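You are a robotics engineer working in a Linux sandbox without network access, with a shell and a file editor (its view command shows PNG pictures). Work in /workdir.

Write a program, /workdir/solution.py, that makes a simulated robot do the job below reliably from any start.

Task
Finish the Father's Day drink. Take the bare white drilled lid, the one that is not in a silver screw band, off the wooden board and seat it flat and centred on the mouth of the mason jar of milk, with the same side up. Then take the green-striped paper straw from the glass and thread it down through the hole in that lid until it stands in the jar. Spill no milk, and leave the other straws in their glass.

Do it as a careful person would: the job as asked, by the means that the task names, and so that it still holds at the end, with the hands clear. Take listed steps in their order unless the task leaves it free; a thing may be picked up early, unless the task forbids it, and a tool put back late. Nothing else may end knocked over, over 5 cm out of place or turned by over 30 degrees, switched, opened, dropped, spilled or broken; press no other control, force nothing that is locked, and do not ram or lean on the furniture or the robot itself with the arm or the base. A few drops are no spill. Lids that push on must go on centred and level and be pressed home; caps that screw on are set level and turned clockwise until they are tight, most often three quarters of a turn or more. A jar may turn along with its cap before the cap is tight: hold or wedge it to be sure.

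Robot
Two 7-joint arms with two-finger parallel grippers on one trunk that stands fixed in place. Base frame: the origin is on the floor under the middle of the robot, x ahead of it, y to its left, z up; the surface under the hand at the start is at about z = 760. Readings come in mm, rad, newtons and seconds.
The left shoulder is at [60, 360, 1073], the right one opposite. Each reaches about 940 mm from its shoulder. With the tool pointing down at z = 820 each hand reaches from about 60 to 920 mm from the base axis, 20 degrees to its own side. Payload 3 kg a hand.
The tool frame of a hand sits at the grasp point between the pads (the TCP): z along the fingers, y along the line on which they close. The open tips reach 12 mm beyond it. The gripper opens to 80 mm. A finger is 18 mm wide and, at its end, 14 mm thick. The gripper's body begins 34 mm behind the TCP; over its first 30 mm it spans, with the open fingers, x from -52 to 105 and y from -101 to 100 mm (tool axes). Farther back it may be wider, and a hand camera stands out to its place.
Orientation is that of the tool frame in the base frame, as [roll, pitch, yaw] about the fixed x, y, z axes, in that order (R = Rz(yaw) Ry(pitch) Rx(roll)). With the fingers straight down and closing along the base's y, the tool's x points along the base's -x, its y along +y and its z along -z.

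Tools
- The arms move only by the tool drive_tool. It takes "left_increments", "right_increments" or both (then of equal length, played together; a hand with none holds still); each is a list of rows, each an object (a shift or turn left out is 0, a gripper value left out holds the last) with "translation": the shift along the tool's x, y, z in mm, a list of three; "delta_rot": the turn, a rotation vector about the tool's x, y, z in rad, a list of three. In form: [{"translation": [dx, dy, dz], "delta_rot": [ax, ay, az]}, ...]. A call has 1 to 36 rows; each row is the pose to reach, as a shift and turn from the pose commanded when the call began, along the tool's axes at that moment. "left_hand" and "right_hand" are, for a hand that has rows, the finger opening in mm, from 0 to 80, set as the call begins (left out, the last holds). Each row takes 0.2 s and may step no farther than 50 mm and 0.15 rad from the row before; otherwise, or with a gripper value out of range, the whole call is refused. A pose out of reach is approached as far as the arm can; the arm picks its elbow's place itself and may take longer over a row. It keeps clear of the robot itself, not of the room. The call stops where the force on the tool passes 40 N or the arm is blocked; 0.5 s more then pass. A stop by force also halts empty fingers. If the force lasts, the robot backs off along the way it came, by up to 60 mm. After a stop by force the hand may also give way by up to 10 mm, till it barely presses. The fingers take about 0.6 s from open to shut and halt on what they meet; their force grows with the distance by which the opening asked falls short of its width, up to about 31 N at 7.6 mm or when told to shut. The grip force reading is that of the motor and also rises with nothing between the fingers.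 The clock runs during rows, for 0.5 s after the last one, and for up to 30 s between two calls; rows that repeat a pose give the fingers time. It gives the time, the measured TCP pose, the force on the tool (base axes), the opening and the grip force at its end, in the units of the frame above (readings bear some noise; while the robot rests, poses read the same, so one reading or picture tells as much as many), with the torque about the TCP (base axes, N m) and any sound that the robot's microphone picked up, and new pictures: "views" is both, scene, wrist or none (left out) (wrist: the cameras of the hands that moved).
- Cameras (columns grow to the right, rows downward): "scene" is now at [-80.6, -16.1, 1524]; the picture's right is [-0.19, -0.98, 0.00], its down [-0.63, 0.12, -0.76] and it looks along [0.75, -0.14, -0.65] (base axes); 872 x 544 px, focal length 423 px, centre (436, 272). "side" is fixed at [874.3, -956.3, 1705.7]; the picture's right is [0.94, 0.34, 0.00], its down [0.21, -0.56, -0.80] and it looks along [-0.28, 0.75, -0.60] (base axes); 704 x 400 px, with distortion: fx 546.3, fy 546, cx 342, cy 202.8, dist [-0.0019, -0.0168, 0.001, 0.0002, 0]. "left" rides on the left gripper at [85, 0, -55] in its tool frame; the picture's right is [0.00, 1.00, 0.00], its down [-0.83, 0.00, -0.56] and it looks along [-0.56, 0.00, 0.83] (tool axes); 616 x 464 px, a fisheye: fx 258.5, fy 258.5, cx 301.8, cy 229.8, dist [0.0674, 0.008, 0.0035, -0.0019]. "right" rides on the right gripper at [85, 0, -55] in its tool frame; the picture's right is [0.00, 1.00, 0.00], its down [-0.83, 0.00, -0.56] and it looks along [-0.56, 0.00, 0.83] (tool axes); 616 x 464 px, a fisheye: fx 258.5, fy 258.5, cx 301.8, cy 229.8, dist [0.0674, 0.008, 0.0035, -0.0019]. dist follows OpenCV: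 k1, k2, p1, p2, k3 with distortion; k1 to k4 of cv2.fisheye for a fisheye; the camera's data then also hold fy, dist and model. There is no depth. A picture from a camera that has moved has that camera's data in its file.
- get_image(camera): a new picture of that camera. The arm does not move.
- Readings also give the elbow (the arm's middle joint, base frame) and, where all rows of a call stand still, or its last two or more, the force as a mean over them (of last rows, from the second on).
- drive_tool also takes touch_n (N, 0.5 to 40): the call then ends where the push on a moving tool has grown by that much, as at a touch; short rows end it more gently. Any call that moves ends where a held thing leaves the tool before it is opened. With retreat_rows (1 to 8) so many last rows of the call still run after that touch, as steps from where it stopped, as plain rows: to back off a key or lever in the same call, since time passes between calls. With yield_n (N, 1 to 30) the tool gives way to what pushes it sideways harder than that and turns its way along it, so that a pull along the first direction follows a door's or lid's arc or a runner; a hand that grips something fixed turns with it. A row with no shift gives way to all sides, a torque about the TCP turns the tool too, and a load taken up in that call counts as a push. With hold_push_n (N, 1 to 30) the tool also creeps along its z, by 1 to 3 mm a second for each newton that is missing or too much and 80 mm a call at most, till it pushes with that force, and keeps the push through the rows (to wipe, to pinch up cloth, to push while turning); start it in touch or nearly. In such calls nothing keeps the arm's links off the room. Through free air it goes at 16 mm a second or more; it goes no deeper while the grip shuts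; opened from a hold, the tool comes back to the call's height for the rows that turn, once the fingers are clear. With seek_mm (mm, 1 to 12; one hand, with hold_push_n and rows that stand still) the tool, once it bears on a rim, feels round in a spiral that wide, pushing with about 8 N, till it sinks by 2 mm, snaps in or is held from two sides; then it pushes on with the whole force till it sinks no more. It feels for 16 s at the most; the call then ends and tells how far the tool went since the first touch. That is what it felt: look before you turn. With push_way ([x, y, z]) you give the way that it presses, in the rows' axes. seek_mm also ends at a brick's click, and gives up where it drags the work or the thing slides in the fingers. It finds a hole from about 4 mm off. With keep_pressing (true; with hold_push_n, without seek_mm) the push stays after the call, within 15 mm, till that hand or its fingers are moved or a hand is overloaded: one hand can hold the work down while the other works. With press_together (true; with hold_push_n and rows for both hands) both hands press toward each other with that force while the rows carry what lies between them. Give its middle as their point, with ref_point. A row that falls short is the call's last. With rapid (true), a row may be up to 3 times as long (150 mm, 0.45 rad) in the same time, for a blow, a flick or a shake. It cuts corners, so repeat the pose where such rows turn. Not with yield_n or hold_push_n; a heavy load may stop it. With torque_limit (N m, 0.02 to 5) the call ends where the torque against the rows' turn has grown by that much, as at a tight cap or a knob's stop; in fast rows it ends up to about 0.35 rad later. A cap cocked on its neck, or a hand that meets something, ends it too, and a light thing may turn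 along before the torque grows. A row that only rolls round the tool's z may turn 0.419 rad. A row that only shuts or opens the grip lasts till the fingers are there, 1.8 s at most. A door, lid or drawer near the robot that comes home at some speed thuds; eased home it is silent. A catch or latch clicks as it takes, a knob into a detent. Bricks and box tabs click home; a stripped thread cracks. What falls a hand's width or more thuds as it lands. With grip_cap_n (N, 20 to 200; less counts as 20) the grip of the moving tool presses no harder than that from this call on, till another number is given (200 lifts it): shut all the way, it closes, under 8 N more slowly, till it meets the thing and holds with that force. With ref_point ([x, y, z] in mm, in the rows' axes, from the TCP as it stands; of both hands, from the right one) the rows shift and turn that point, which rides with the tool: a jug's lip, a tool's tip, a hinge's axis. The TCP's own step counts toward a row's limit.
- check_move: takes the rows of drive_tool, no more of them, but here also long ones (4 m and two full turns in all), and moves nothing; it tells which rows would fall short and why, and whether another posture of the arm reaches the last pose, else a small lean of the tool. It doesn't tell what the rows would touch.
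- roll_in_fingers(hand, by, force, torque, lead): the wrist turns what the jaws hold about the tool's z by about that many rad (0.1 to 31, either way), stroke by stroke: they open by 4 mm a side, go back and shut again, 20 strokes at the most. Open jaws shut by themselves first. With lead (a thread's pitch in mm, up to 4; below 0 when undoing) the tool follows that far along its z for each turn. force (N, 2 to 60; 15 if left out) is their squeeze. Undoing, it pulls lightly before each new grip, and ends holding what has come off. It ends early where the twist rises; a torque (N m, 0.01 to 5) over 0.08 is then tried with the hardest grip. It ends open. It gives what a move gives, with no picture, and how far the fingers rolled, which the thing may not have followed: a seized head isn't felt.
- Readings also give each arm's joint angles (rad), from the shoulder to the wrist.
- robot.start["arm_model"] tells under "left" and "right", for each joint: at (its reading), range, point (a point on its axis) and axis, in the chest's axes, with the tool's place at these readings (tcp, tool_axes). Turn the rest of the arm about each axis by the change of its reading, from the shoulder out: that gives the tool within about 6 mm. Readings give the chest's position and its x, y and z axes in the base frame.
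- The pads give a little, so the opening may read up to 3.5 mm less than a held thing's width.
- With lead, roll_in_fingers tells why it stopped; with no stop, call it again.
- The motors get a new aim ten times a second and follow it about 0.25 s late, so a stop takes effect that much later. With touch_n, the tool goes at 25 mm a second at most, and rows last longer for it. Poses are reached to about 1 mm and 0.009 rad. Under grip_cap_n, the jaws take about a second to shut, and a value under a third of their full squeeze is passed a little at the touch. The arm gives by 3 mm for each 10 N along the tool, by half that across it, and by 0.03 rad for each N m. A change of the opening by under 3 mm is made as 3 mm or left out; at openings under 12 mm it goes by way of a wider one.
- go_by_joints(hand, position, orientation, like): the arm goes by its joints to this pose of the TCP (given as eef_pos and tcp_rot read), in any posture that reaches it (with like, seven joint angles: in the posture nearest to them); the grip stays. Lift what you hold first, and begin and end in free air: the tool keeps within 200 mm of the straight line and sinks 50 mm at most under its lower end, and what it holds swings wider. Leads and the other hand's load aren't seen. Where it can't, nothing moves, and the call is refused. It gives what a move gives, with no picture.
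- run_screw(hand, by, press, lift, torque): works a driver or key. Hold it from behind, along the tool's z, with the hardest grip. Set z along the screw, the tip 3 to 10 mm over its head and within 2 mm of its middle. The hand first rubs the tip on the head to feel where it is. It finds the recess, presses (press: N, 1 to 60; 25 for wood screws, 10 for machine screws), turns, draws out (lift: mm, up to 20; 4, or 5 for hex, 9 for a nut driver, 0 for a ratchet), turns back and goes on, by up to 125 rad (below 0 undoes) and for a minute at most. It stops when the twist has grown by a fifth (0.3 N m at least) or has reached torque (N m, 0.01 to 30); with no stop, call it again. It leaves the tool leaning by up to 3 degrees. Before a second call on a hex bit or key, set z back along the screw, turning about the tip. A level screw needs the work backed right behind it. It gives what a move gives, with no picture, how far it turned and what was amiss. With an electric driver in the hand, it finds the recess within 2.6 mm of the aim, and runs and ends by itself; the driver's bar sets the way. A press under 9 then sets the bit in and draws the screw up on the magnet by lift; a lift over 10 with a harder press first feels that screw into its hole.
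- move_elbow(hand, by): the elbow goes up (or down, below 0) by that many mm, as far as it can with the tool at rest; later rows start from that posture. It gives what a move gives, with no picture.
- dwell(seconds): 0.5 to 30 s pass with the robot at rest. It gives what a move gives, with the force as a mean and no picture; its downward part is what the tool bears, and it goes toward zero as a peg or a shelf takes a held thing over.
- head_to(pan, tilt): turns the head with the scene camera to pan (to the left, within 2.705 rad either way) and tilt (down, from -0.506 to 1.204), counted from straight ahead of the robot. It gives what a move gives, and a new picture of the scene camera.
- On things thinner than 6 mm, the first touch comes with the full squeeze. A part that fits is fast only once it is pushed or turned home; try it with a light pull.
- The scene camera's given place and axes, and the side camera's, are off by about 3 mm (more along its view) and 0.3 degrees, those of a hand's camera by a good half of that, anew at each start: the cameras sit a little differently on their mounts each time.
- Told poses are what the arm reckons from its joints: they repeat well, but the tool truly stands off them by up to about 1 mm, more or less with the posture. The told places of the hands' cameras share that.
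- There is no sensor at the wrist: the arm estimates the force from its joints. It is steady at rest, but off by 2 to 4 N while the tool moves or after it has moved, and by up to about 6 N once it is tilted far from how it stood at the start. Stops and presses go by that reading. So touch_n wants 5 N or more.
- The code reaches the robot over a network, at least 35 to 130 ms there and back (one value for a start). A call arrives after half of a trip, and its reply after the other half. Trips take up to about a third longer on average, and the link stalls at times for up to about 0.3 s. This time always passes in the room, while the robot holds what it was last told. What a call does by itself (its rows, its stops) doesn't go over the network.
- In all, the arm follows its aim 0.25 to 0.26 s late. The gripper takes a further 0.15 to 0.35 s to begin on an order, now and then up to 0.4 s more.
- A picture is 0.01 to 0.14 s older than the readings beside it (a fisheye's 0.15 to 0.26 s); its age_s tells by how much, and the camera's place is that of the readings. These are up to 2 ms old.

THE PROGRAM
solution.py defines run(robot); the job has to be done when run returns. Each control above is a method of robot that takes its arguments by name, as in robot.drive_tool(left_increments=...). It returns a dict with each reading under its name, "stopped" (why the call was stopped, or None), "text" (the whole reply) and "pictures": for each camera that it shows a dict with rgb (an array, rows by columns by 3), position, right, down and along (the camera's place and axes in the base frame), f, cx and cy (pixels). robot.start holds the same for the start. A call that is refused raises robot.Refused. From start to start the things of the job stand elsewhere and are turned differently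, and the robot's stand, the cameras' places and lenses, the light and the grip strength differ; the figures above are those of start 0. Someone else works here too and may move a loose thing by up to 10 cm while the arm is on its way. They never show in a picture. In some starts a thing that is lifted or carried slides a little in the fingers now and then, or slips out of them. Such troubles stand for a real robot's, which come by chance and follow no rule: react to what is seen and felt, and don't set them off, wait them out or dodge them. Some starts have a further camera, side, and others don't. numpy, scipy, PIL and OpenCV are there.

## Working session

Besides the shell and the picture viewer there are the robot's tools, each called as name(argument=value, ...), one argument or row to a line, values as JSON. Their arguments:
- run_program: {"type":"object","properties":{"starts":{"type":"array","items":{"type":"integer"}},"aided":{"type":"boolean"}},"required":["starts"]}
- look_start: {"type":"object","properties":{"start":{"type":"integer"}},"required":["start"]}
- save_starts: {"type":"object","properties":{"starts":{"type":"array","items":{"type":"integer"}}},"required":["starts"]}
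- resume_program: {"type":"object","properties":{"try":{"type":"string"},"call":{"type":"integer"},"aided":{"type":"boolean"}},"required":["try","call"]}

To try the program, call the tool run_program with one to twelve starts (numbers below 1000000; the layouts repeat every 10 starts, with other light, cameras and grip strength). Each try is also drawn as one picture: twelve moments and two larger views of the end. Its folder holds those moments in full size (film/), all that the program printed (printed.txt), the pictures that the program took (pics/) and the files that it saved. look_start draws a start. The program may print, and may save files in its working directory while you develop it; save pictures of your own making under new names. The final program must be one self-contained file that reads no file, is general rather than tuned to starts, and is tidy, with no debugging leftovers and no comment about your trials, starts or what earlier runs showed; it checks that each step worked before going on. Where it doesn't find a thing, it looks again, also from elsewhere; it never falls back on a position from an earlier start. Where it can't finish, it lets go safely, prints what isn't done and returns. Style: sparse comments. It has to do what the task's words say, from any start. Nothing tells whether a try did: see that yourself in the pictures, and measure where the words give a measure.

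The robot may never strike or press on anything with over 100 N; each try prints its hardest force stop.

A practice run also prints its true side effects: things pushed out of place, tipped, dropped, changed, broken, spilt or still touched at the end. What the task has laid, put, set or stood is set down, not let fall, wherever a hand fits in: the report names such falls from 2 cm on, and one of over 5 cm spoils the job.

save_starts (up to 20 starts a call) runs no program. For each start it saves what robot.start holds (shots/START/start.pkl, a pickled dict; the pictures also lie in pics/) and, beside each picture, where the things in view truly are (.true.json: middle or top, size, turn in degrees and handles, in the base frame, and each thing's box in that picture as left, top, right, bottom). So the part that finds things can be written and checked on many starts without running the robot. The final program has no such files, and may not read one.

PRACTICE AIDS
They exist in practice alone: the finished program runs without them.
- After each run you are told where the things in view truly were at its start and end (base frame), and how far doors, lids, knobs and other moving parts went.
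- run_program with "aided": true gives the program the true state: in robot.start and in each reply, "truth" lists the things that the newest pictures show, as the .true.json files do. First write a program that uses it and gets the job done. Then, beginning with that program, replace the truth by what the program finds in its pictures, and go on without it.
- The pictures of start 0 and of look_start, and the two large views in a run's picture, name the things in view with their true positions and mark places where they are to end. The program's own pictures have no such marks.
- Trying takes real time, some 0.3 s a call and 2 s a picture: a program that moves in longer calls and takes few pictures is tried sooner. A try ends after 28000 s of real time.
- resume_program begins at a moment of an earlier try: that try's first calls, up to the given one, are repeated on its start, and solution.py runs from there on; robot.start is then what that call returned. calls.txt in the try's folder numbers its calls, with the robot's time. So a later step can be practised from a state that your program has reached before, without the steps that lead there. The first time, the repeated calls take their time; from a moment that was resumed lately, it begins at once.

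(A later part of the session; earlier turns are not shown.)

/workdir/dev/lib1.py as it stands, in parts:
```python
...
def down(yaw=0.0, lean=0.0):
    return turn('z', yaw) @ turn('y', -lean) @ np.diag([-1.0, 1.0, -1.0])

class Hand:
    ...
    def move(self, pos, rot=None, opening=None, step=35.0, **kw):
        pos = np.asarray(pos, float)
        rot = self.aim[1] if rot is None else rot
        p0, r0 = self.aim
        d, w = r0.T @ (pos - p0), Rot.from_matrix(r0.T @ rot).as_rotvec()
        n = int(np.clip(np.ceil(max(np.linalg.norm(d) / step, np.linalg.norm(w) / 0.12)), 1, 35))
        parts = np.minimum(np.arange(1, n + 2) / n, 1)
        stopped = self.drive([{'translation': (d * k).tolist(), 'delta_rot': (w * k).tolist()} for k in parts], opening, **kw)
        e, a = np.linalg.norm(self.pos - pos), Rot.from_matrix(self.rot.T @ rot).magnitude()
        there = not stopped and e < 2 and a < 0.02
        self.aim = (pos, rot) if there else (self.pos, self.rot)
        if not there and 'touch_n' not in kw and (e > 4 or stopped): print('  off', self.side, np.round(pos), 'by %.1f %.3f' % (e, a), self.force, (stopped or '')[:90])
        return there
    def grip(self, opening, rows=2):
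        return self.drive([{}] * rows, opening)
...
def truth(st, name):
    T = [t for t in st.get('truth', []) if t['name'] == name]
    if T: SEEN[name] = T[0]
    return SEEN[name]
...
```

run_program(
  starts=[21,22,23,24,25,26,27,28,29],
  aided=true,
)

```text
start 21: the program ran to its end; ended at 134 s after 107 calls; force stops 0; side effects: none; picture: runs/017_start21/film.png
truly, at the start (base frame, mm): drilled jar lid middle [650.0, 220.0, 795.0], turned -90.0 degrees; mason jar middle [604.0, -231.0, 821.0], turned -24.0 degrees; paper straw middle [952.0, -176.0, 858.0], turned -156.0 degrees; bottle cap middle [610.0, -380.0, 977.0], turned -105.0 degrees; screw band middle [753.0, 133.0, 801.0], turned -15.0 degrees; pilot-holed jar lid middle [753.0, 133.0, 796.0], turned -15.0 degrees; pine backing board middle [691.0, 290.0, 776.0], turned -90.0 degrees; original almond milk bottle middle [610.0, -380.0, 871.0], turned -105.0 degrees; drill chuck middle [853.0, 144.0, 796.0], turned to -0.0 degrees (shut 0.0, open 360.0); drill speed switch middle [915.0, 81.0, 794.0], slid to 0.0 (shut 0.0, open 9.0)
truly, at the end (base frame, mm): drilled jar lid middle [605.0, -231.0, 882.0], turned 148.0 degrees; mason jar middle [604.0, -231.0, 821.0], turned -24.0 degrees; paper straw middle [953.0, -175.0, 857.0], turned -154.0 degrees; bottle cap middle [610.0, -380.0, 977.0], turned -105.0 degrees; original almond milk bottle middle [610.0, -380.0, 871.0], turned -105.0 degrees; clippers handle middle [763.0, -150.0, 765.0], turned to 20.0 degrees (shut 0.0, open 20.0); centre punch middle [766.0, -298.0, 765.0], turned -15.0 degrees; wire clippers middle [799.0, -161.0, 765.0], turned 70.0 degrees; paper straw middle [953.0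, -143.0, 859.0], turned 110.0 degrees; screw band middle [753.0, 133.0, 801.0], turned -15.0 degrees; pilot-holed jar lid middle [753.0, 133.0, 796.0], turned -15.0 degrees; paper straw middle [987.0, -177.0, 859.0], turned -70.0 degrees; paper straw middle [988.0, -144.0, 858.0], turned 24.0 degrees; kitchen scale middle [850.0, -465.0, 769.0], turned -90.0 degrees; straw glass middle [970.0, -160.0, 813.0], turned -90.0 degrees
truly, parts that move: drill chuck turns from 0 (shut) to 360 (open) degrees: -0 at the start, -0 to -0 on the way, -0 at the end; drill speed switch slides from 0 (shut) to 9 (open) mm: 0 at the start, 0 to 0 on the way, 0 at the end; drill trigger slides from 0 (shut) to 7 (open) mm: -0 at the start, -0 to -0 on the way, -0 at the end; drill direction switch slides from -4 (shut) to 4 (open) mm: 4 at the start, 4 to 4 on the way, 4 at the end; clippers handle turns from 0 (shut) to 20 (open) degrees: 20 at the start, 20 to 20 on the way, 20 at the end; kitchen scale tare button slides from 0 (shut) to 2 (open) mm: -0 at the start, -0 to -0 on the way, -0 at the end
held 64.8 18.0 ([649.0, 221.0, 820.0], -89.0, 0) 805.6999999999999
held 65.3 17.8 ([620.0, 156.0, 820.0], -89.0, 0) 806.8
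held 65.3 17.7 ([605.0, -231.0, 927.0], 148.0, 0)
touch 87.30000000000007 [-0.5 -1.   0.3] ([605.0, -231.0, 882.0], 148.0, 0)
seated ([605.0, -231.0, 882.0], 148.0, 0) ([604.0, -231.0, 821.0], -24.0, 0)
(6.0 0.1)(6.0 0.0)(6.0 0.0)(6.0 0.1)(6.0 0.1)(6.0 0.0)(6.0 0.1)(6.0 0.0)(6.0 0.1)(6.2 0.1)(6.2 0.0)(6.7 0.0)lifted 6.7 0.1 ([953.0, -175.0, 857.0], -154.0, 27)
over 6.7 0.1 ([953.0, -175.0, 857.0], -154.0, 27) ([604.0, -231.0, 821.0], -24.0, 0)
in 6.7 0.1 [-1.5 -0.6 -0.4] ([953.0, -175.0, 857.0], -154.0, 27) ([605.0, -231.0, 882.0], 148.0, 0)
deep 6.7 0.1 [ 0.  -0.4  0.1] ([953.0, -175.0, 857.0], -154.0, 27) ([605.0, -231.0, 882.0], 148.0, 0)
end ([953.0, -175.0, 857.0], -154.0, 27) ([605.0, -231.0, 882.0], 148.0, 0) ([604.0, -231.0, 821.0], -24.0, 0)

start 22: the program ran to its end; ended at 23 s after 19 calls; force stops 0; side effects: none; picture: runs/017_start22/film.png
truly, at the start (base frame, mm): drilled jar lid middle [550.0, 220.0, 795.0], turned -90.0 degrees; mason jar middle [466.0, -124.0, 821.0], turned 103.0 degrees; paper straw middle [852.0, -176.0, 858.0], turned -156.0 degrees; bottle cap middle [510.0, -380.0, 977.0], turned -105.0 degrees; original almond milk bottle middle [510.0, -380.0, 871.0], turned -105.0 degrees; centre punch middle [666.0, -298.0, 765.0], turned -15.0 degrees; screw band middle [653.0, 133.0, 801.0], turned -15.0 degrees; clippers handle middle [663.0, -150.0, 765.0], turned to 20.0 degrees (shut 0.0, open 20.0); pilot-holed jar lid middle [653.0, 133.0, 796.0], turned -15.0 degrees; wire clippers middle [699.0, -161.0, 765.0], turned 70.0 degrees; drill chuck middle [753.0, 144.0, 796.0], turned to -0.0 degrees (shut 0.0, open 360.0); pine backing board middle [591.0, 290.0, 776.0], turned -90.0 degrees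; kitchen scale tare button middle [664.0, -520.0, 779.0], slid to -0.0 (shut 0.0, open 2.0); drill trigger middle [842.0, 156.0, 795.0], slid to -0.0 (shut 0.0, open 7.0); drill speed switch middle [815.0, 81.0, 794.0], slid to 0.0 (shut 0.0, open 9.0)
truly, at the end (base frame, mm): drilled jar lid middle [424.0, 288.0, 762.0], turned 164.0 degrees; mason jar middle [466.0, -124.0, 821.0], turned 103.0 degrees; paper straw middle [852.0, -176.0, 858.0], turned -156.0 degrees; bottle cap middle [510.0, -380.0, 977.0], turned -105.0 degrees; clippers handle middle [663.0, -150.0, 765.0], turned to 20.0 degrees (shut 0.0, open 20.0); original almond milk bottle middle [510.0, -380.0, 871.0], turned -105.0 degrees; wire clippers middle [699.0, -161.0, 765.0], turned 70.0 degrees; centre punch middle [666.0, -298.0, 765.0], turned -15.0 degrees; screw band middle [653.0, 133.0, 801.0], turned -15.0 degrees; pilot-holed jar lid middle [653.0, 133.0, 796.0], turned -15.0 degrees; paper straw middle [853.0, -143.0, 859.0], turned 110.0 degrees; drill chuck middle [753.0, 144.0, 796.0], turned to -0.0 degrees (shut 0.0, open 360.0); straw glass middle [870.0, -160.0, 813.0], turned -90.0 degrees; drill speed switch middle [815.0, 81.0, 794.0], slid to 0.0 (shut 0.0, open 9.0); paper straw middle [888.0, -144.0, 858.0], turned 24.0 degrees; paper straw middle [887.0, -177.0, 859.0], turned -70.0 degrees
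truly, parts that move: clippers handle turns from 0 (shut) to 20 (open) degrees: 20 at the start, 20 to 20 on the way, 20 at the end; drill chuck turns from 0 (shut) to 360 (open) degrees: -0 at the start, -0 to -0 on the way, -0 at the end; kitchen scale tare button slides from 0 (shut) to 2 (open) mm: -0 at the start, -0 to -0 on the way, -0 at the end; drill trigger slides from 0 (shut) to 7 (open) mm: -0 at the start, -0 to -0 on the way, -0 at the end; drill speed switch slides from 0 (shut) to 9 (open) mm: 0 at the start, 0 to 0 on the way, 0 at the end; drill direction switch slides from -4 (shut) to 4 (open) mm: 4 at the start, 4 to 4 on the way, 4 at the end
held 64.5 20.1 ([549.0, 220.0, 820.0], -90.0, 0) 805.5
  off left [ 405. -183. 1030.] by 58.7 0.287 [-0.7 -0.3 -1. ] stopped in row 16 (left hand): the held thing left the tool; the commanded pose is now the
held 62.4 0.0 ([424.0, 288.0, 762.0], 164.0, 0)
LOST LID

start 23: the program ran to its end; ended at 22 s after 19 calls; force stops 0; side effects: none; picture: runs/017_start23/film.png
truly, at the start (base frame, mm): drilled jar lid middle [600.0, 170.0, 795.0], turned -90.0 degrees; mason jar middle [515.0, -103.0, 821.0], turned 158.0 degrees; paper straw middle [902.0, -226.0, 858.0], turned -156.0 degrees; bottle cap middle [560.0, -430.0, 977.0], turned -105.0 degrees; original almond milk bottle middle [560.0, -430.0, 871.0], turned -105.0 degrees; screw band middle [703.0, 83.0, 801.0], turned -15.0 degrees; pilot-holed jar lid middle [703.0, 83.0, 796.0], turned -15.0 degrees; pine backing board middle [641.0, 240.0, 776.0], turned -90.0 degrees; drill chuck middle [803.0, 94.0, 796.0], turned to -0.0 degrees (shut 0.0, open 360.0)
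truly, at the end (base frame, mm): drilled jar lid middle [586.0, 169.0, 795.0], turned -109.0 degrees; mason jar middle [515.0, -103.0, 821.0], turned 158.0 degrees; paper straw middle [902.0, -226.0, 858.0], turned -156.0 degrees; bottle cap middle [560.0, -430.0, 977.0], turned -105.0 degrees; metal shaving middle [618.0, 72.0, 794.0], turned 50.0 degrees; metal shaving middle [603.0, 83.0, 794.0], turned 120.0 degrees; clippers handle middle [713.0, -200.0, 765.0], turned to 20.0 degrees (shut 0.0, open 20.0); screw band middle [703.0, 83.0, 801.0], turned -15.0 degrees; pilot-holed jar lid middle [703.0, 83.0, 796.0], turned -15.0 degrees; wire clippers middle [749.0, -211.0, 765.0], turned 70.0 degrees; original almond milk bottle middle [560.0, -430.0, 871.0], turned -105.0 degrees; centre punch middle [716.0, -348.0, 765.0], turned -15.0 degrees; drill chuck middle [803.0, 94.0, 796.0], turned to -0.0 degrees (shut 0.0, open 360.0); pine backing board middle [641.0, 240.0, 776.0], turned -90.0 degrees; drill speed switch middle [865.0, 31.0, 794.0], slid to 0.0 (shut 0.0, open 9.0); paper straw middle [903.0, -193.0, 859.0], turned 110.0 degrees
truly, parts that move: drill chuck turns from 0 (shut) to 360 (open) degrees: -0 at the start, -0 to -0 on the way, -0 at the end; drill trigger slides from 0 (shut) to 7 (open) mm: -0 at the start, -0 to -0 on the way, -0 at the end; drill speed switch slides from 0 (shut) to 9 (open) mm: 0 at the start, 0 to 0 on the way, 0 at the end; drill direction switch slides from -4 (shut) to 4 (open) mm: 4 at the start, 4 to 4 on the way, 4 at the end; clippers handle turns from 0 (shut) to 20 (open) degrees: 20 at the start, 20 to 20 on the way, 20 at the end
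held 64.4 20.9 ([599.0, 170.0, 820.0], -94.0, 0) 806.9
  off left [ 599.  170. 1030.] by 48.7 0.007 [-2.   1.1 -0.1] stopped in row 7 (left hand): the held thing left the tool; the commanded pose is now the 
held 61.6 0.1 ([586.0, 169.0, 795.0], -109.0, 0)
LOST LID

start 24: the program ran to its end; ended at 24 s after 19 calls; force stops 0; side effects: none; picture: runs/017_start24/film.png
truly, at the start (base frame, mm): drilled jar lid middle [550.0, 220.0, 795.0], turned -90.0 degrees; mason jar middle [525.0, -175.0, 821.0], turned -49.0 degrees; paper straw middle [852.0, -176.0, 858.0], turned -156.0 degrees; bottle cap middle [510.0, -380.0, 977.0], turned -105.0 degrees; original almond milk bottle middle [510.0, -380.0, 871.0], turned -105.0 degrees; screw band middle [653.0, 133.0, 801.0], turned -15.0 degrees; pilot-holed jar lid middle [653.0, 133.0, 796.0], turned -15.0 degrees; drill chuck middle [753.0, 144.0, 796.0], turned to -0.0 degrees (shut 0.0, open 360.0); drill speed switch middle [815.0, 81.0, 794.0], slid to 0.0 (shut 0.0, open 9.0); drill trigger middle [842.0, 156.0, 795.0], slid to -0.0 (shut 0.0, open 7.0); centre punch middle [666.0, -298.0, 765.0], turned -15.0 degrees; cordless drill middle [868.0, 155.0, 794.0], turned 153.0 degrees; pine backing board middle [591.0, 290.0, 776.0], turned -90.0 degrees; clippers handle middle [663.0, -150.0, 765.0], turned to 20.0 degrees (shut 0.0, open 20.0); wire clippers middle [699.0, -161.0, 765.0], turned 70.0 degrees; paper straw middle [853.0, -143.0, 859.0], turned 110.0 degrees
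truly, at the end (base frame, mm): drilled jar lid middle [546.0, 173.0, 795.0], turned -98.0 degrees; mason jar middle [525.0, -175.0, 821.0], turned -49.0 degrees; paper straw middle [852.0, -176.0, 858.0], turned -156.0 degrees; bottle cap middle [510.0, -380.0, 977.0], turned -105.0 degrees; original almond milk bottle middle [510.0, -380.0, 871.0], turned -105.0 degrees; clippers handle middle [663.0, -150.0, 765.0], turned to 20.0 degrees (shut 0.0, open 20.0); wire clippers middle [699.0, -161.0, 765.0], turned 70.0 degrees; centre punch middle [666.0, -298.0, 765.0], turned -15.0 degrees; metal shaving middle [568.0, 122.0, 794.0], turned 50.0 degrees; paper straw middle [853.0, -143.0, 859.0], turned 110.0 degrees; screw band middle [653.0, 133.0, 801.0], turned -15.0 degrees; pilot-holed jar lid middle [653.0, 133.0, 796.0], turned -15.0 degrees; paper straw middle [887.0, -177.0, 859.0], turned -70.0 degrees; straw glass middle [870.0, -160.0, 813.0], turned -90.0 degrees; paper straw middle [888.0, -144.0, 858.0], turned 24.0 degrees; kitchen scale middle [750.0, -465.0, 769.0], turned -90.0 degrees
truly, parts that move: drill chuck turns from 0 (shut) to 360 (open) degrees: -0 at the start, -0 to -0 on the way, -0 at the end; drill speed switch slides from 0 (shut) to 9 (open) mm: 0 at the start, 0 to 0 on the way, 0 at the end; drill trigger slides from 0 (shut) to 7 (open) mm: -0 at the start, -0 to -0 on the way, -0 at the end; clippers handle turns from 0 (shut) to 20 (open) degrees: 20 at the start, 20 to 20 on the way, 20 at the end; kitchen scale tare button slides from 0 (shut) to 2 (open) mm: -0 at the start, -0 to -0 on the way, -0 at the end; drill direction switch slides from -4 (shut) to 4 (open) mm: 4 at the start, 4 to 4 on the way, 4 at the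 end
held 64.6 17.9 ([550.0, 221.0, 820.0], -90.0, 0) 805.5999999999999
  off left [ 465. -235. 1030.] by 369.1 1.661 [-0.3  1.4  0.1] stopped in row 4 (left hand): the held thing left the tool; the commanded pose is now the 
held 61.9 0.0 ([546.0, 173.0, 795.0], -98.0, 0)
LOST LID

start 25: the program ran to its end; ended at 122 s after 91 calls; force stops 0; side effects: none; picture: runs/017_start25/film.png
truly, at the start (base frame, mm): drilled jar lid middle [600.0, 170.0, 795.0], turned -90.0 degrees; mason jar middle [512.0, -81.0, 821.0], turned 7.0 degrees; paper straw middle [902.0, -226.0, 858.0], turned -156.0 degrees; bottle cap middle [560.0, -430.0, 977.0], turned -105.0 degrees; original almond milk bottle middle [560.0, -430.0, 871.0], turned -105.0 degrees; clippers handle middle [713.0, -200.0, 765.0], turned to 20.0 degrees (shut 0.0, open 20.0); centre punch middle [716.0, -348.0, 765.0], turned -15.0 degrees; wire clippers middle [749.0, -211.0, 765.0], turned 70.0 degrees; screw band middle [703.0, 83.0, 801.0], turned -15.0 degrees; pilot-holed jar lid middle [703.0, 83.0, 796.0], turned -15.0 degrees; pine backing board middle [641.0, 240.0, 776.0], turned -90.0 degrees; paper straw middle [903.0, -193.0, 859.0], turned 110.0 degrees; paper straw middle [937.0, -227.0, 859.0], turned -70.0 degrees; paper straw middle [938.0, -194.0, 858.0], turned 24.0 degrees
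truly, at the end (base frame, mm): drilled jar lid middle [513.0, -80.0, 882.0], turned 155.0 degrees; mason jar middle [512.0, -81.0, 821.0], turned 7.0 degrees; paper straw middle [902.0, -223.0, 857.0], turned -161.0 degrees; screw band middle [703.0, 83.0, 801.0], turned -15.0 degrees; pilot-holed jar lid middle [703.0, 83.0, 796.0], turned -15.0 degrees; bottle cap middle [560.0, -430.0, 977.0], turned -105.0 degrees; clippers handle middle [713.0, -200.0, 765.0], turned to 20.0 degrees (shut 0.0, open 20.0); wire clippers middle [749.0, -211.0, 765.0], turned 70.0 degrees; pine backing board middle [641.0, 240.0, 776.0], turned -90.0 degrees; original almond milk bottle middle [560.0, -430.0, 871.0], turned -105.0 degrees; drill chuck middle [803.0, 94.0, 796.0], turned to -0.0 degrees (shut 0.0, open 360.0); centre punch middle [716.0, -348.0, 765.0], turned -15.0 degrees; drill speed switch middle [865.0, 31.0, 794.0], slid to 0.0 (shut 0.0, open 9.0)
truly, parts that move: clippers handle turns from 0 (shut) to 20 (open) degrees: 20 at the start, 20 to 20 on the way, 20 at the end; drill chuck turns from 0 (shut) to 360 (open) degrees: -0 at the start, -0 to -0 on the way, -0 at the end; drill trigger slides from 0 (shut) to 7 (open) mm: -0 at the start, -0 to -0 on the way, -0 at the end; drill speed switch slides from 0 (shut) to 9 (open) mm: 0 at the start, 0 to 0 on the way, 0 at the end; drill direction switch slides from -4 (shut) to 4 (open) mm: 4 at the start, 4 to 4 on the way, 4 at the end; kitchen scale tare button slides from 0 (shut) to 2 (open) mm: -0 at the start, -0 to -0 on the way, -0 at the end
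held 64.5 17.8 ([598.0, 171.0, 820.0], -94.0, 0) 805.8
held 64.5 17.2 ([513.0, -79.0, 930.0], 155.0, 0)
touch 88.5 [-0.7  0.1  2. ] ([513.0, -80.0, 884.0], 155.0, 0)
seated ([513.0, -80.0, 882.0], 155.0, 0) ([512.0, -81.0, 821.0], 7.0, 0)
(6.0 0.0)(6.0 0.1)(6.0 0.0)(6.0 0.1)(6.0 0.1)(6.0 0.1)(6.0 0.2)(6.0 0.1)(6.0 0.0)(6.0 0.1)(6.0 0.0)(6.0 0.0)lifted 6.0 0.1 ([902.0, -224.0, 857.0], -160.0, 27)
over 6.0 0.0 ([902.0, -223.0, 857.0], -161.0, 27) ([512.0, -81.0, 821.0], 7.0, 0)
in 6.0 0.1 [-0.1  0.3  1.7] ([902.0, -223.0, 857.0], -161.0, 27) ([513.0, -80.0, 882.0], 155.0, 0)
deep 6.0 0.1 [0.2 0.2 1.7] ([902.0, -223.0, 857.0], -161.0, 27) ([513.0, -80.0, 882.0], 155.0, 0)
end ([902.0, -223.0, 857.0], -161.0, 27) ([513.0, -80.0, 882.0], 155.0, 0) ([512.0, -81.0, 821.0], 7.0, 0)

start 26: the program ran to its end; ended at 24 s after 19 calls; force stops 0; side effects: lid was dropped, not set down; picture: runs/017_start26/film.png
truly, at the start (base frame, mm): drilled jar lid middle [600.0, 220.0, 795.0], turned -90.0 degrees; mason jar middle [495.0, -94.0, 821.0], turned -82.0 degrees; paper straw middle [902.0, -176.0, 858.0], turned -156.0 degrees; bottle cap middle [560.0, -380.0, 977.0], turned -105.0 degrees; screw band middle [703.0, 133.0, 801.0], turned -15.0 degrees; pilot-holed jar lid middle [703.0, 133.0, 796.0], turned -15.0 degrees; pine backing board middle [641.0, 290.0, 776.0], turned -90.0 degrees; drill chuck middle [803.0, 144.0, 796.0], turned to -0.0 degrees (shut 0.0, open 360.0); original almond milk bottle middle [560.0, -380.0, 871.0], turned -105.0 degrees; drill speed switch middle [865.0, 80.0, 794.0], slid to 0.0 (shut 0.0, open 9.0); drill trigger middle [892.0, 155.0, 795.0], slid to -0.0 (shut 0.0, open 7.0); cordless drill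 middle [918.0, 155.0, 794.0], turned 153.0 degrees
truly, at the end (base frame, mm): drilled jar lid middle [515.0, -16.0, 762.0], turned 152.0 degrees; mason jar middle [495.0, -94.0, 821.0], turned -82.0 degrees; paper straw middle [902.0, -176.0, 858.0], turned -156.0 degrees; bottle cap middle [560.0, -380.0, 977.0], turned -105.0 degrees; clippers handle middle [713.0, -150.0, 765.0], turned to 20.0 degrees (shut 0.0, open 20.0); original almond milk bottle middle [560.0, -380.0, 871.0], turned -105.0 degrees; wire clippers middle [749.0, -162.0, 765.0], turned 70.0 degrees; screw band middle [703.0, 133.0, 801.0], turned -15.0 degrees; pilot-holed jar lid middle [703.0, 133.0, 796.0], turned -15.0 degrees; centre punch middle [716.0, -298.0, 765.0], turned -15.0 degrees; drill chuck middle [803.0, 144.0, 796.0], turned to -0.0 degrees (shut 0.0, open 360.0); paper straw middle [903.0, -144.0, 859.0], turned 110.0 degrees; drill speed switch middle [865.0, 80.0, 794.0], slid to 0.0 (shut 0.0, open 9.0); pine backing board middle [641.0, 290.0, 776.0], turned -90.0 degrees
truly, parts that move: drill chuck turns from 0 (shut) to 360 (open) degrees: -0 at the start, -0 to -0 on the way, -0 at the end; drill speed switch slides from 0 (shut) to 9 (open) mm: 0 at the start, 0 to 0 on the way, 0 at the end; drill trigger slides from 0 (shut) to 7 (open) mm: -0 at the start, -0 to -0 on the way, -0 at the end; clippers handle turns from 0 (shut) to 20 (open) degrees: 20 at the start, 20 to 20 on the way, 20 at the end; drill direction switch slides from -4 (shut) to 4 (open) mm: 4 at the start, 4 to 4 on the way, 4 at the end
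held 64.6 17.6 ([600.0, 220.0, 819.0], -90.0, 0) 805.0
  off left [ 438. -157. 1030.] by 78.6 0.397 [-1.3  1.   0.9] stopped in row 15 (left hand): the held thing left the tool; the commanded pose is now the
held 61.5 0.1 ([515.0, -16.0, 762.0], 152.0, 180)
LOST LID

start 27: the program ran to its end; ended at 22 s after 19 calls; force stops 0; side effects: none; picture: runs/017_start27/film.png
truly, at the start (base frame, mm): drilled jar lid middle [600.0, 170.0, 795.0], turned -90.0 degrees; mason jar middle [480.0, -78.0, 821.0], turned 159.0 degrees; paper straw middle [902.0, -226.0, 858.0], turned -156.0 degrees; bottle cap middle [560.0, -430.0, 977.0], turned -105.0 degrees; original almond milk bottle middle [560.0, -430.0, 871.0], turned -105.0 degrees; pine backing board middle [641.0, 240.0, 776.0], turned -90.0 degrees; screw band middle [703.0, 83.0, 801.0], turned -15.0 degrees; pilot-holed jar lid middle [703.0, 83.0, 796.0], turned -15.0 degrees; centre punch middle [716.0, -348.0, 765.0], turned -15.0 degrees; clippers handle middle [713.0, -200.0, 765.0], turned to 20.0 degrees (shut 0.0, open 20.0); wire clippers middle [749.0, -211.0, 765.0], turned 70.0 degrees; kitchen scale tare button middle [714.0, -570.0, 779.0], slid to -0.0 (shut 0.0, open 2.0); drill chuck middle [803.0, 94.0, 796.0], turned to -0.0 degrees (shut 0.0, open 360.0)
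truly, at the end (base frame, mm): drilled jar lid middle [600.0, 170.0, 795.0], turned -92.0 degrees; mason jar middle [480.0, -78.0, 821.0], turned 159.0 degrees; paper straw middle [902.0, -226.0, 858.0], turned -156.0 degrees; bottle cap middle [560.0, -430.0, 977.0], turned -105.0 degrees; metal shaving middle [603.0, 83.0, 794.0], turned 120.0 degrees; metal shaving middle [618.0, 72.0, 794.0], turned 50.0 degrees; screw band middle [703.0, 83.0, 801.0], turned -15.0 degrees; pilot-holed jar lid middle [703.0, 83.0, 796.0], turned -15.0 degrees; clippers handle middle [713.0, -200.0, 765.0], turned to 20.0 degrees (shut 0.0, open 20.0); original almond milk bottle middle [560.0, -430.0, 871.0], turned -105.0 degrees; wire clippers middle [749.0, -211.0, 765.0], turned 70.0 degrees; pine backing board middle [641.0, 240.0, 776.0], turned -90.0 degrees; drill chuck middle [803.0, 94.0, 796.0], turned to -0.0 degrees (shut 0.0, open 360.0); centre punch middle [716.0, -348.0, 765.0], turned -15.0 degrees; drill speed switch middle [865.0, 31.0, 794.0], slid to 0.0 (shut 0.0, open 9.0); paper straw middle [903.0, -193.0, 859.0], turned 110.0 degrees
truly, parts that move: clippers handle turns from 0 (shut) to 20 (open) degrees: 20 at the start, 20 to 20 on the way, 20 at the end; kitchen scale tare button slides from 0 (shut) to 2 (open) mm: -0 at the start, -0 to -0 on the way, -0 at the end; drill chuck turns from 0 (shut) to 360 (open) degrees: -0 at the start, -0 to -0 on the way, -0 at the end; drill trigger slides from 0 (shut) to 7 (open) mm: -0 at the start, -0 to -0 on the way, -0 at the end; drill speed switch slides from 0 (shut) to 9 (open) mm: 0 at the start, 0 to 0 on the way, 0 at the end; drill direction switch slides from -4 (shut) to 4 (open) mm: 4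 at the start, 4 to 4 on the way, 4 at the end
  off left [600. 170. 832.] by 0.2 0.004 [-1.9 -1.8 -1. ] stopped in row 4 (left hand): the held thing left the tool; the commanded pose is now the 
held 62.4 0.0 ([600.0, 170.0, 795.0], -92.0, 0) 806.9
held 62.4 0.0 ([600.0, 170.0, 795.0], -92.0, 0)
LOST LID

start 28: the program ran to its end; ended at 24 s after 19 calls; force stops 0; side effects: lid was dropped, not set down; picture: runs/017_start28/film.png
truly, at the start (base frame, mm): drilled jar lid middle [550.0, 220.0, 795.0], turned -90.0 degrees; mason jar middle [456.0, -59.0, 821.0], turned -114.0 degrees; paper straw middle [852.0, -176.0, 858.0], turned -156.0 degrees; bottle cap middle [510.0, -380.0, 977.0], turned -105.0 degrees; original almond milk bottle middle [510.0, -380.0, 871.0], turned -105.0 degrees; screw band middle [653.0, 133.0, 801.0], turned -15.0 degrees; pilot-holed jar lid middle [653.0, 133.0, 796.0], turned -15.0 degrees; pine backing board middle [591.0, 290.0, 776.0], turned -90.0 degrees; paper straw middle [853.0, -144.0, 859.0], turned 110.0 degrees; centre punch middle [666.0, -298.0, 765.0], turned -15.0 degrees
truly, at the end (base frame, mm): drilled jar lid middle [551.0, 220.0, 795.0], turned -92.0 degrees; mason jar middle [456.0, -59.0, 821.0], turned -114.0 degrees; paper straw middle [852.0, -176.0, 858.0], turned -156.0 degrees; bottle cap middle [510.0, -380.0, 977.0], turned -105.0 degrees; clippers handle middle [663.0, -150.0, 765.0], turned to 20.0 degrees (shut 0.0, open 20.0); screw band middle [653.0, 133.0, 801.0], turned -15.0 degrees; pilot-holed jar lid middle [653.0, 133.0, 796.0], turned -15.0 degrees; original almond milk bottle middle [510.0, -380.0, 871.0], turned -105.0 degrees; wire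 clippers middle [699.0, -162.0, 765.0], turned 70.0 degrees; centre punch middle [666.0, -298.0, 765.0], turned -15.0 degrees; drill chuck middle [753.0, 144.0, 796.0], turned to -0.0 degrees (shut 0.0, open 360.0); pine backing board middle [591.0, 290.0, 776.0], turned -90.0 degrees; drill speed switch middle [815.0, 80.0, 794.0], slid to 0.0 (shut 0.0, open 9.0); paper straw middle [853.0, -144.0, 859.0], turned 110.0 degrees; kitchen scale tare button middle [664.0, -520.0, 779.0], slid to -0.0 (shut 0.0, open 2.0); paper straw middle [888.0, -144.0, 858.0], turned 24.0 degrees
truly, parts that move: kitchen scale tare button slides from 0 (shut) to 2 (open) mm: -0 at the start, -0 to -0 on the way, -0 at the end; drill chuck turns from 0 (shut) to 360 (open) degrees: -0 at the start, -0 to -0 on the way, -0 at the end; drill trigger slides from 0 (shut) to 7 (open) mm: -0 at the start, -0 to -0 on the way, -0 at the end; drill speed switch slides from 0 (shut) to 9 (open) mm: 0 at the start, 0 to 0 on the way, 0 at the end; drill direction switch slides from -4 (shut) to 4 (open) mm: 4 at the start, 4 to 4 on the way, 4 at the end; clippers handle turns from 0 (shut) to 20 (open) degrees: 20 at the start, 20 to 20 on the way, 20 at the end
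held 64.6 18.2 ([550.0, 220.0, 820.0], -91.0, 0) 805.5
  off left [ 550.  220. 1030.] by 0.9 0.005 [-0.5  0.  -3.1] stopped in row 9 (left hand): the held thing left the tool; the commanded pose is now the 
held 61.8 0.1 ([551.0, 220.0, 795.0], -92.0, 0)
LOST LID

start 29: the program ran to its end; ended at 23 s after 19 calls; force stops 0; side effects: lid was dropped, not set down; picture: runs/017_start29/film.png
truly, at the start (base frame, mm): drilled jar lid middle [650.0, 170.0, 795.0], turned -90.0 degrees; mason jar middle [680.0, -78.0, 821.0], turned 109.0 degrees; paper straw middle [952.0, -226.0, 858.0], turned -156.0 degrees; bottle cap middle [610.0, -430.0, 977.0], turned -105.0 degrees; original almond milk bottle middle [610.0, -430.0, 871.0], turned -105.0 degrees; clippers handle middle [763.0, -200.0, 765.0], turned to 20.0 degrees (shut 0.0, open 20.0); centre punch middle [766.0, -348.0, 765.0], turned -15.0 degrees; wire clippers middle [799.0, -212.0, 765.0], turned 70.0 degrees; paper straw middle [953.0, -194.0, 859.0], turned 110.0 degrees; pine backing board middle [691.0, 240.0, 776.0], turned -90.0 degrees; paper straw middle [987.0, -227.0, 859.0], turned -70.0 degrees; paper straw middle [988.0, -194.0, 858.0], turned 24.0 degrees
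truly, at the end (base frame, mm): drilled jar lid middle [663.0, -8.0, 762.0], turned 122.0 degrees; mason jar middle [680.0, -78.0, 821.0], turned 109.0 degrees; paper straw middle [952.0, -226.0, 858.0], turned -156.0 degrees; metal shaving middle [668.0, 72.0, 794.0], turned 50.0 degrees; screw band middle [753.0, 83.0, 801.0], turned -15.0 degrees; pilot-holed jar lid middle [753.0, 83.0, 796.0], turned -15.0 degrees; clippers handle middle [763.0, -200.0, 765.0], turned to 20.0 degrees (shut 0.0, open 20.0); bottle cap middle [610.0, -430.0, 977.0], turned -105.0 degrees; wire clippers middle [799.0, -212.0, 765.0], turned 70.0 degrees; drill chuck middle [853.0, 94.0, 796.0], turned to -0.0 degrees (shut 0.0, open 360.0); drill speed switch middle [915.0, 30.0, 794.0], slid to 0.0 (shut 0.0, open 9.0); paper straw middle [953.0, -194.0, 859.0], turned 110.0 degrees; centre punch middle [766.0, -348.0, 765.0], turned -15.0 degrees; paper straw middle [988.0, -194.0, 858.0], turned 24.0 degrees; drill direction switch middle [949.0, 81.0, 798.0], slid to 4.0 (shut -4.0, open 4.0); straw glass middle [970.0, -210.0, 813.0], turned -90.0 degrees
truly, parts that move: clippers handle turns from 0 (shut) to 20 (open) degrees: 20 at the start, 20 to 20 on the way, 20 at the end; drill chuck turns from 0 (shut) to 360 (open) degrees: -0 at the start, -0 to -0 on the way, -0 at the end; drill trigger slides from 0 (shut) to 7 (open) mm: -0 at the start, -0 to -0 on the way, -0 at the end; drill speed switch slides from 0 (shut) to 9 (open) mm: 0 at the start, 0 to 0 on the way, 0 at the end; drill direction switch slides from -4 (shut) to 4 (open) mm: 4 at the start, 4 to 4 on the way, 4 at the end
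held 65.0 21.9 ([650.0, 171.0, 820.0], -91.0, 0) 807.0999999999999
  off left [ 636. -151. 1030.] by 171.7 0.954 [-1.3 -1.3  1.6] stopped in row 8 (left hand): the held thing left the tool; the commanded pose is now the 
held 62.2 0.1 ([663.0, -8.0, 762.0], 122.0, 0)
LOST LID
```

```bash
cd /workdir && cat > dev/e12.py <<'EOF'
def run(robot):
    st = {}
    H = Hand(robot, 'left', st); LID = 'drilled jar lid'
    home = np.array([560, 240, 0.0])
    H.move([H.pos[0], H.pos[1], 815], step=4)
    for op, dz, rel in [(62, 0, 15), (62, 0, 0), (62, 0, 7), (62, 0, 15), (62, 0, 0), (62, 0, 7), (50, 0, 0), (50, 0, 15), (64, 0, 0), (64, 0, 15), (62, 1.2, 0), (62, 1.2, 15)]:
        t = truth(st, LID); lid = t['centre']
        yaw = np.radians((t['yaw'] + 90 + rel + 35) % 30 - 35)
        H.move([lid[0], lid[1], 815], down(yaw), step=10)
        H.move([lid[0], lid[1], 806 + dz], step=4)
        H.grip(op, 4); out = [(H.opening, H.squeeze)]
        H.move([lid[0], lid[1], 818], step=4)
        for k in range(6):
            H.move(home + [0, 40 * (k % 2), 818], step=4)
            u = truth(st, LID)
            out.append(tuple(int(v) for v in np.round(H.rot.T @ (np.array(u['centre']) - H.pos))[::2]) + (u['tilt'],))
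            if H.squeeze < 5: out.append('LOST'); break
        print(op, dz, rel, out)
        if H.squeeze > 5: H.move(home + [0, 0, 807.5], step=4)
        H.grip(80, 3)
        H.move([H.pos[0], H.pos[1], 818], step=4)
EOF
cat dev/lib1.py dev/e12.py > solution.py
```

```text
(no output)
```

resume_program(
  try="017_start28",
  call=8,
  aided=true,
)

```text
start 28: the program ran to its end; ended at 255 s after 129 calls; force stops 0; side effects: none; picture: runs/018_start28/film.png
truly, at the start (base frame, mm): drilled jar lid middle [550.0, 220.0, 795.0], turned -90.0 degrees; mason jar middle [456.0, -59.0, 821.0], turned -114.0 degrees; paper straw middle [852.0, -176.0, 858.0], turned -156.0 degrees; bottle cap middle [510.0, -380.0, 977.0], turned -105.0 degrees; original almond milk bottle middle [510.0, -380.0, 871.0], turned -105.0 degrees; screw band middle [653.0, 133.0, 801.0], turned -15.0 degrees; pilot-holed jar lid middle [653.0, 133.0, 796.0], turned -15.0 degrees; pine backing board middle [591.0, 290.0, 776.0], turned -90.0 degrees; paper straw middle [853.0, -144.0, 859.0], turned 110.0 degrees; centre punch middle [666.0, -298.0, 765.0], turned -15.0 degrees
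truly, at the end (base frame, mm): drilled jar lid middle [559.0, 239.0, 795.0], turned -93.0 degrees; mason jar middle [456.0, -59.0, 821.0], turned -114.0 degrees; paper straw middle [852.0, -176.0, 858.0], turned -156.0 degrees; pine backing board middle [591.0, 290.0, 776.0], turned -90.0 degrees; screw band middle [653.0, 133.0, 801.0], turned -15.0 degrees; pilot-holed jar lid middle [653.0, 133.0, 796.0], turned -15.0 degrees; bottle cap middle [510.0, -380.0, 977.0], turned -105.0 degrees; drill chuck middle [753.0, 144.0, 796.0], turned to -0.0 degrees (shut 0.0, open 360.0); drill trigger middle [842.0, 155.0, 795.0], slid to -0.0 (shut 0.0, open 7.0); drill speed switch middle [815.0, 80.0, 794.0], slid to 0.0 (shut 0.0, open 9.0); drill direction switch middle [849.0, 131.0, 798.0], slid to 4.0 (shut -4.0, open 4.0); original almond milk bottle middle [510.0, -380.0, 871.0], turned -105.0 degrees; cordless drill middle [868.0, 155.0, 794.0], turned 153.0 degrees; chalk marker middle [532.0, 581.0, 768.0], turned -86.0 degrees; marker cap middle [583.0, 585.0, 768.0], turned -86.0 degrees; battery pack middle [916.0, 238.0, 794.0], turned 153.0 degrees
truly, parts that move: kitchen scale tare button slides from 0 (shut) to 2 (open) mm: -0 at the start, -0 to -0 on the way, -0 at the end; drill chuck turns from 0 (shut) to 360 (open) degrees: -0 at the start, -0 to -0 on the way, -0 at the end; drill trigger slides from 0 (shut) to 7 (open) mm: -0 at the start, -0 to -0 on the way, -0 at the end; drill speed switch slides from 0 (shut) to 9 (open) mm: 0 at the start, 0 to 0 on the way, 0 at the end; drill direction switch slides from -4 (shut) to 4 (open) mm: 4 at the start, 4 to 4 on the way, 4 at the end
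  off left [560. 240. 818.] by 7.6 0.002 [-0.4  1.4 -0.8] stopped in row 9 (left hand): the held thing left the tool; the commanded pose is now the 
62 0 15 [(64.6, 17.9), (1, 12, 0), (0, 11, 0), (0, 12, 0), (0, 11, 0), (2, 23, 0), 'LOST']
  off left [560. 280. 818.] by 0.4 0.003 [-0.9 -0.4 -0.7] stopped in row 11 (left hand): the held thing left the tool; the commanded pose is now the
62 0 0 [(66.5, 21.1), (0, 11, 0), (-3, 23, 0), 'LOST']
  off left [560. 280. 818.] by 8.7 0.003 [-1.9 -0.3 -0.7] stopped in row 8 (left hand): the held thing left the tool; the commanded pose is now the 
62 0 7 [(66.2, 16.0), (0, 11, 0), (0, 11, 0), (0, 11, 0), (-4, 23, 0), 'LOST']
  off left [560. 280. 818.] by 0.9 0.004 [-0.5 -0.2 -1.9] stopped in row 11 (left hand): the held thing left the tool; the commanded pose is now the
62 0 15 [(64.6, 18.4), (0, 11, 0), (1, 12, 0), (0, 12, 0), (-2, 23, 1), 'LOST']
62 0 0 [(66.5, 23.3), (1, 11, 0), (0, 11, 0), (0, 11, 0), (0, 10, 0), (1, 11, 0), (1, 10, 0)]
62 0 7 [(66.2, 15.9), (0, 12, 0), (0, 11, 0), (0, 12, 0), (0, 12, 0), (0, 12, 0), (0, 12, 0)]
50 0 0 [(66.5, 27.0), (0, 12, 0), (0, 12, 0), (0, 12, 0), (0, 12, 0), (0, 12, 0), (0, 12, 0)]
  off left [560. 280. 818.] by 0.9 0.004 [-0.1  0.1 -0.8] stopped in row 11 (left hand): the held thing left the tool; the commanded pose is now the
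50 0 15 [(64.3, 27.2), (1, 11, 0), (1, 23, 0), 'LOST']
  off left [560. 240. 818.] by 0.5 0.002 [ 0.5  2.2 -1.7] stopped in row 11 (left hand): the held thing left the tool; the commanded pose is now the
64 0 0 [(66.7, 18.4), (1, 12, 0), (0, 12, 0), (1, 23, 0), 'LOST']
64 0 15 [(64.6, 17.8), (0, 11, 0), (0, 12, 0), (0, 12, 0), (0, 12, 0), (1, 12, 0), (0, 12, 0)]
62 1.2 0 [(66.5, 20.8), (1, 12, 0), (0, 12, 0), (0, 12, 0), (0, 12, 0), (0, 12, 0), (0, 12, 0)]
  off left [559. 240. 818.] by 0.4 0.004 [ 1.3  1.2 -1.2] stopped in row 4 (left hand): the held thing left the tool; the commanded pose is now the 
62 1.2 15 [(64.6, 18.3), (1, 23, 0), 'LOST']
```

resume_program(
  try="014_start21",
  call=8,
  aided=true,
)

```text
start 21: the program ran to its end; ended at 177 s after 97 calls; force stops 0; side effects: none; picture: runs/019_start21/film.png
truly, at the start (base frame, mm): drilled jar lid middle [650.0, 220.0, 795.0], turned -90.0 degrees; mason jar middle [604.0, -231.0, 821.0], turned -24.0 degrees; paper straw middle [952.0, -176.0, 858.0], turned -156.0 degrees; bottle cap middle [610.0, -380.0, 977.0], turned -105.0 degrees; screw band middle [753.0, 133.0, 801.0], turned -15.0 degrees; pilot-holed jar lid middle [753.0, 133.0, 796.0], turned -15.0 degrees; pine backing board middle [691.0, 290.0, 776.0], turned -90.0 degrees; original almond milk bottle middle [610.0, -380.0, 871.0], turned -105.0 degrees; drill chuck middle [853.0, 144.0, 796.0], turned to -0.0 degrees (shut 0.0, open 360.0); drill speed switch middle [915.0, 81.0, 794.0], slid to 0.0 (shut 0.0, open 9.0)
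truly, at the end (base frame, mm): drilled jar lid middle [523.0, 253.0, 762.0], turned -77.0 degrees; mason jar middle [604.0, -231.0, 821.0], turned -24.0 degrees; paper straw middle [952.0, -176.0, 858.0], turned -156.0 degrees; wood shaving middle [631.0, 194.0, 794.0], turned -161.0 degrees; pine backing board middle [691.0, 290.0, 776.0], turned -90.0 degrees; metal shaving middle [719.0, 344.0, 794.0], turned -91.0 degrees; screw band middle [753.0, 133.0, 801.0], turned -15.0 degrees; pilot-holed jar lid middle [753.0, 133.0, 796.0], turned -15.0 degrees; bottle cap middle [610.0, -380.0, 977.0], turned -105.0 degrees; drill chuck middle [853.0, 144.0, 796.0], turned to -0.0 degrees (shut 0.0, open 360.0); chalk marker middle [632.0, 581.0, 768.0], turned -86.0 degrees; original almond milk bottle middle [610.0, -380.0, 871.0], turned -105.0 degrees; marker cap middle [682.0, 585.0, 768.0], turned -86.0 degrees; drill speed switch middle [915.0, 81.0, 794.0], slid to 0.0 (shut 0.0, open 9.0); drill trigger middle [942.0, 156.0, 795.0], slid to -0.0 (shut 0.0, open 7.0); drill direction switch middle [949.0, 131.0, 798.0], slid to 4.0 (shut -4.0, open 4.0)
truly, parts that move: drill chuck turns from 0 (shut) to 360 (open) degrees: -0 at the start, -0 to -0 on the way, -0 at the end; drill speed switch slides from 0 (shut) to 9 (open) mm: 0 at the start, 0 to 0 on the way, 0 at the end; drill trigger slides from 0 (shut) to 7 (open) mm: -0 at the start, -0 to -0 on the way, -0 at the end; drill direction switch slides from -4 (shut) to 4 (open) mm: 4 at the start, 4 to 4 on the way, 4 at the end
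62 0 15 [(64.6, 18.0), (0, 11, 0), (1, 11, 0), (0, 11, 0), (0, 11, 0), (1, 11, 0), (0, 11, 0)]
62 0 0 [(61.7, 0.1), (7, 26, 81), 'LOST']
62 0 7 [(61.7, 0.1), (7, 26, 81), 'LOST']
62 0 15 [(63.4, 17.1), (1, 14, 73), (1, 14, 72), (1, 14, 71), (1, 14, 71), (1, 14, 71), (1, 14, 71)]
  off left [560. 240. 808.] by 6.2 0.007 [0.9 0.7 0.7] stopped in row 10 (left hand): the held thing left the tool; the commanded pose is now the
62 0 0 [(61.9, 0.1), (27, 40, 34), 'LOST']
62 0 7 [(61.9, 0.1), (26, 40, 34), 'LOST']
50 0 0 [(49.9, 0.0), (27, 40, 34), 'LOST']
50 0 15 [(49.9, 0.0), (38, 56, 0), 'LOST']
64 0 0 [(64.1, 0.0), (39, 56, 0), 'LOST']
64 0 15 [(64.1, 0.0), (38, 56, 0), 'LOST']
62 1.2 0 [(61.9, 0.1), (39, 56, 0), 'LOST']
62 1.2 15 [(61.9, 0.1), (38, 56, 0), 'LOST']
```

```bash
cd /workdir && sed -i 's/home = np.array(\[560, 240, 0.0\])/home = np.array([H.pos[0] + 10, H.pos[1] + 20, 0.0])/' dev/e12.py && sed -i "s/(stopped or '')\[:90\]/(stopped or '')[:62]/" dev/lib1.py && cat dev/lib1.py dev/e12.py > solution.py
```

```text
(no output)
```

resume_program(
  try="014_start21",
  call=8,
  aided=true,
)

```text
start 21: the program ran to its end; ended at 329 s after 157 calls; force stops 0; side effects: none; picture: runs/020_start21/film.png
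truly, at the start (base frame, mm): drilled jar lid middle [650.0, 220.0, 795.0], turned -90.0 degrees; mason jar middle [604.0, -231.0, 821.0], turned -24.0 degrees; paper straw middle [952.0, -176.0, 858.0], turned -156.0 degrees; bottle cap middle [610.0, -380.0, 977.0], turned -105.0 degrees; screw band middle [753.0, 133.0, 801.0], turned -15.0 degrees; pilot-holed jar lid middle [753.0, 133.0, 796.0], turned -15.0 degrees; pine backing board middle [691.0, 290.0, 776.0], turned -90.0 degrees; original almond milk bottle middle [610.0, -380.0, 871.0], turned -105.0 degrees; drill chuck middle [853.0, 144.0, 796.0], turned to -0.0 degrees (shut 0.0, open 360.0); drill speed switch middle [915.0, 81.0, 794.0], slid to 0.0 (shut 0.0, open 9.0)
truly, at the end (base frame, mm): drilled jar lid middle [660.0, 241.0, 795.0], turned -90.0 degrees; mason jar middle [604.0, -231.0, 821.0], turned -24.0 degrees; paper straw middle [952.0, -176.0, 858.0], turned -156.0 degrees; wood shaving middle [636.0, 199.0, 794.0], turned -162.0 degrees; pine backing board middle [691.0, 290.0, 776.0], turned -90.0 degrees; metal shaving middle [719.0, 344.0, 794.0], turned -91.0 degrees; screw band middle [753.0, 133.0, 801.0], turned -15.0 degrees; pilot-holed jar lid middle [753.0, 133.0, 796.0], turned -15.0 degrees; drill chuck middle [853.0, 144.0, 796.0], turned to -0.0 degrees (shut 0.0, open 360.0); bottle cap middle [610.0, -380.0, 977.0], turned -105.0 degrees; drill trigger middle [942.0, 155.0, 795.0], slid to -0.0 (shut 0.0, open 7.0); drill speed switch middle [915.0, 81.0, 794.0], slid to 0.0 (shut 0.0, open 9.0); drill direction switch middle [949.0, 131.0, 798.0], slid to 4.0 (shut -4.0, open 4.0); cordless drill middle [968.0, 155.0, 794.0], turned 153.0 degrees; chalk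 marker middle [632.0, 581.0, 768.0], turned -86.0 degrees; marker cap middle [682.0, 585.0, 768.0], turned -86.0 degrees
truly, parts that move: drill chuck turns from 0 (shut) to 360 (open) degrees: -0 at the start, -0 to -0 on the way, -0 at the end; drill speed switch slides from 0 (shut) to 9 (open) mm: 0 at the start, 0 to 0 on the way, 0 at the end; drill trigger slides from 0 (shut) to 7 (open) mm: -0 at the start, -0 to -0 on the way, -0 at the end; drill direction switch slides from -4 (shut) to 4 (open) mm: 4 at the start, 4 to 4 on the way, 4 at the end
62 0 15 [(64.6, 18.0), (1, 11, 0), (1, 11, 0), (1, 11, 0), (1, 11, 0), (0, 10, 0), (0, 11, 0)]
62 0 0 [(66.7, 22.3), (0, 12, 1), (0, 12, 1), (-1, 12, 1), (-1, 12, 1), (0, 12, 1), (0, 12, 1)]
62 0 7 [(66.0, 21.9), (1, 12, 0), (0, 12, 0), (0, 12, 0), (1, 12, 0), (1, 12, 0), (1, 12, 0)]
62 0 15 [(64.6, 17.4), (0, 11, 0), (0, 11, 0), (0, 11, 0), (1, 11, 0), (0, 11, 0), (1, 11, 0)]
62 0 0 [(66.7, 22.3), (0, 12, 0), (0, 12, 0), (0, 13, 0), (-1, 12, 0), (0, 12, 0), (0, 12, 0)]
62 0 7 [(66.0, 22.3), (0, 12, 0), (0, 12, 0), (0, 12, 0), (0, 12, 0), (1, 12, 0), (0, 12, 0)]
50 0 0 [(66.5, 37.3), (0, 12, 1), (0, 12, 1), (0, 12, 1), (0, 12, 1), (1, 12, 1), (0, 12, 1)]
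50 0 15 [(64.3, 36.9), (0, 11, 0), (0, 11, 0), (0, 11, 0), (0, 11, 0), (0, 11, 0), (0, 11, 0)]
64 0 0 [(66.7, 17.3), (0, 11, 0), (0, 12, 0), (0, 12, 0), (0, 12, 0), (0, 12, 0), (0, 12, 0)]
64 0 15 [(64.6, 17.2), (0, 12, 0), (0, 12, 0), (0, 12, 0), (0, 11, 0), (0, 12, 0), (0, 11, 0)]
62 1.2 0 [(66.7, 21.5), (0, 12, 0), (0, 12, 0), (0, 13, 0), (0, 12, 0), (0, 12, 0), (0, 12, 0)]
62 1.2 15 [(64.6, 18.1), (0, 12, 0), (0, 12, 0), (0, 12, 0), (0, 12, 0), (1, 12, 0), (0, 12, 0)]
```

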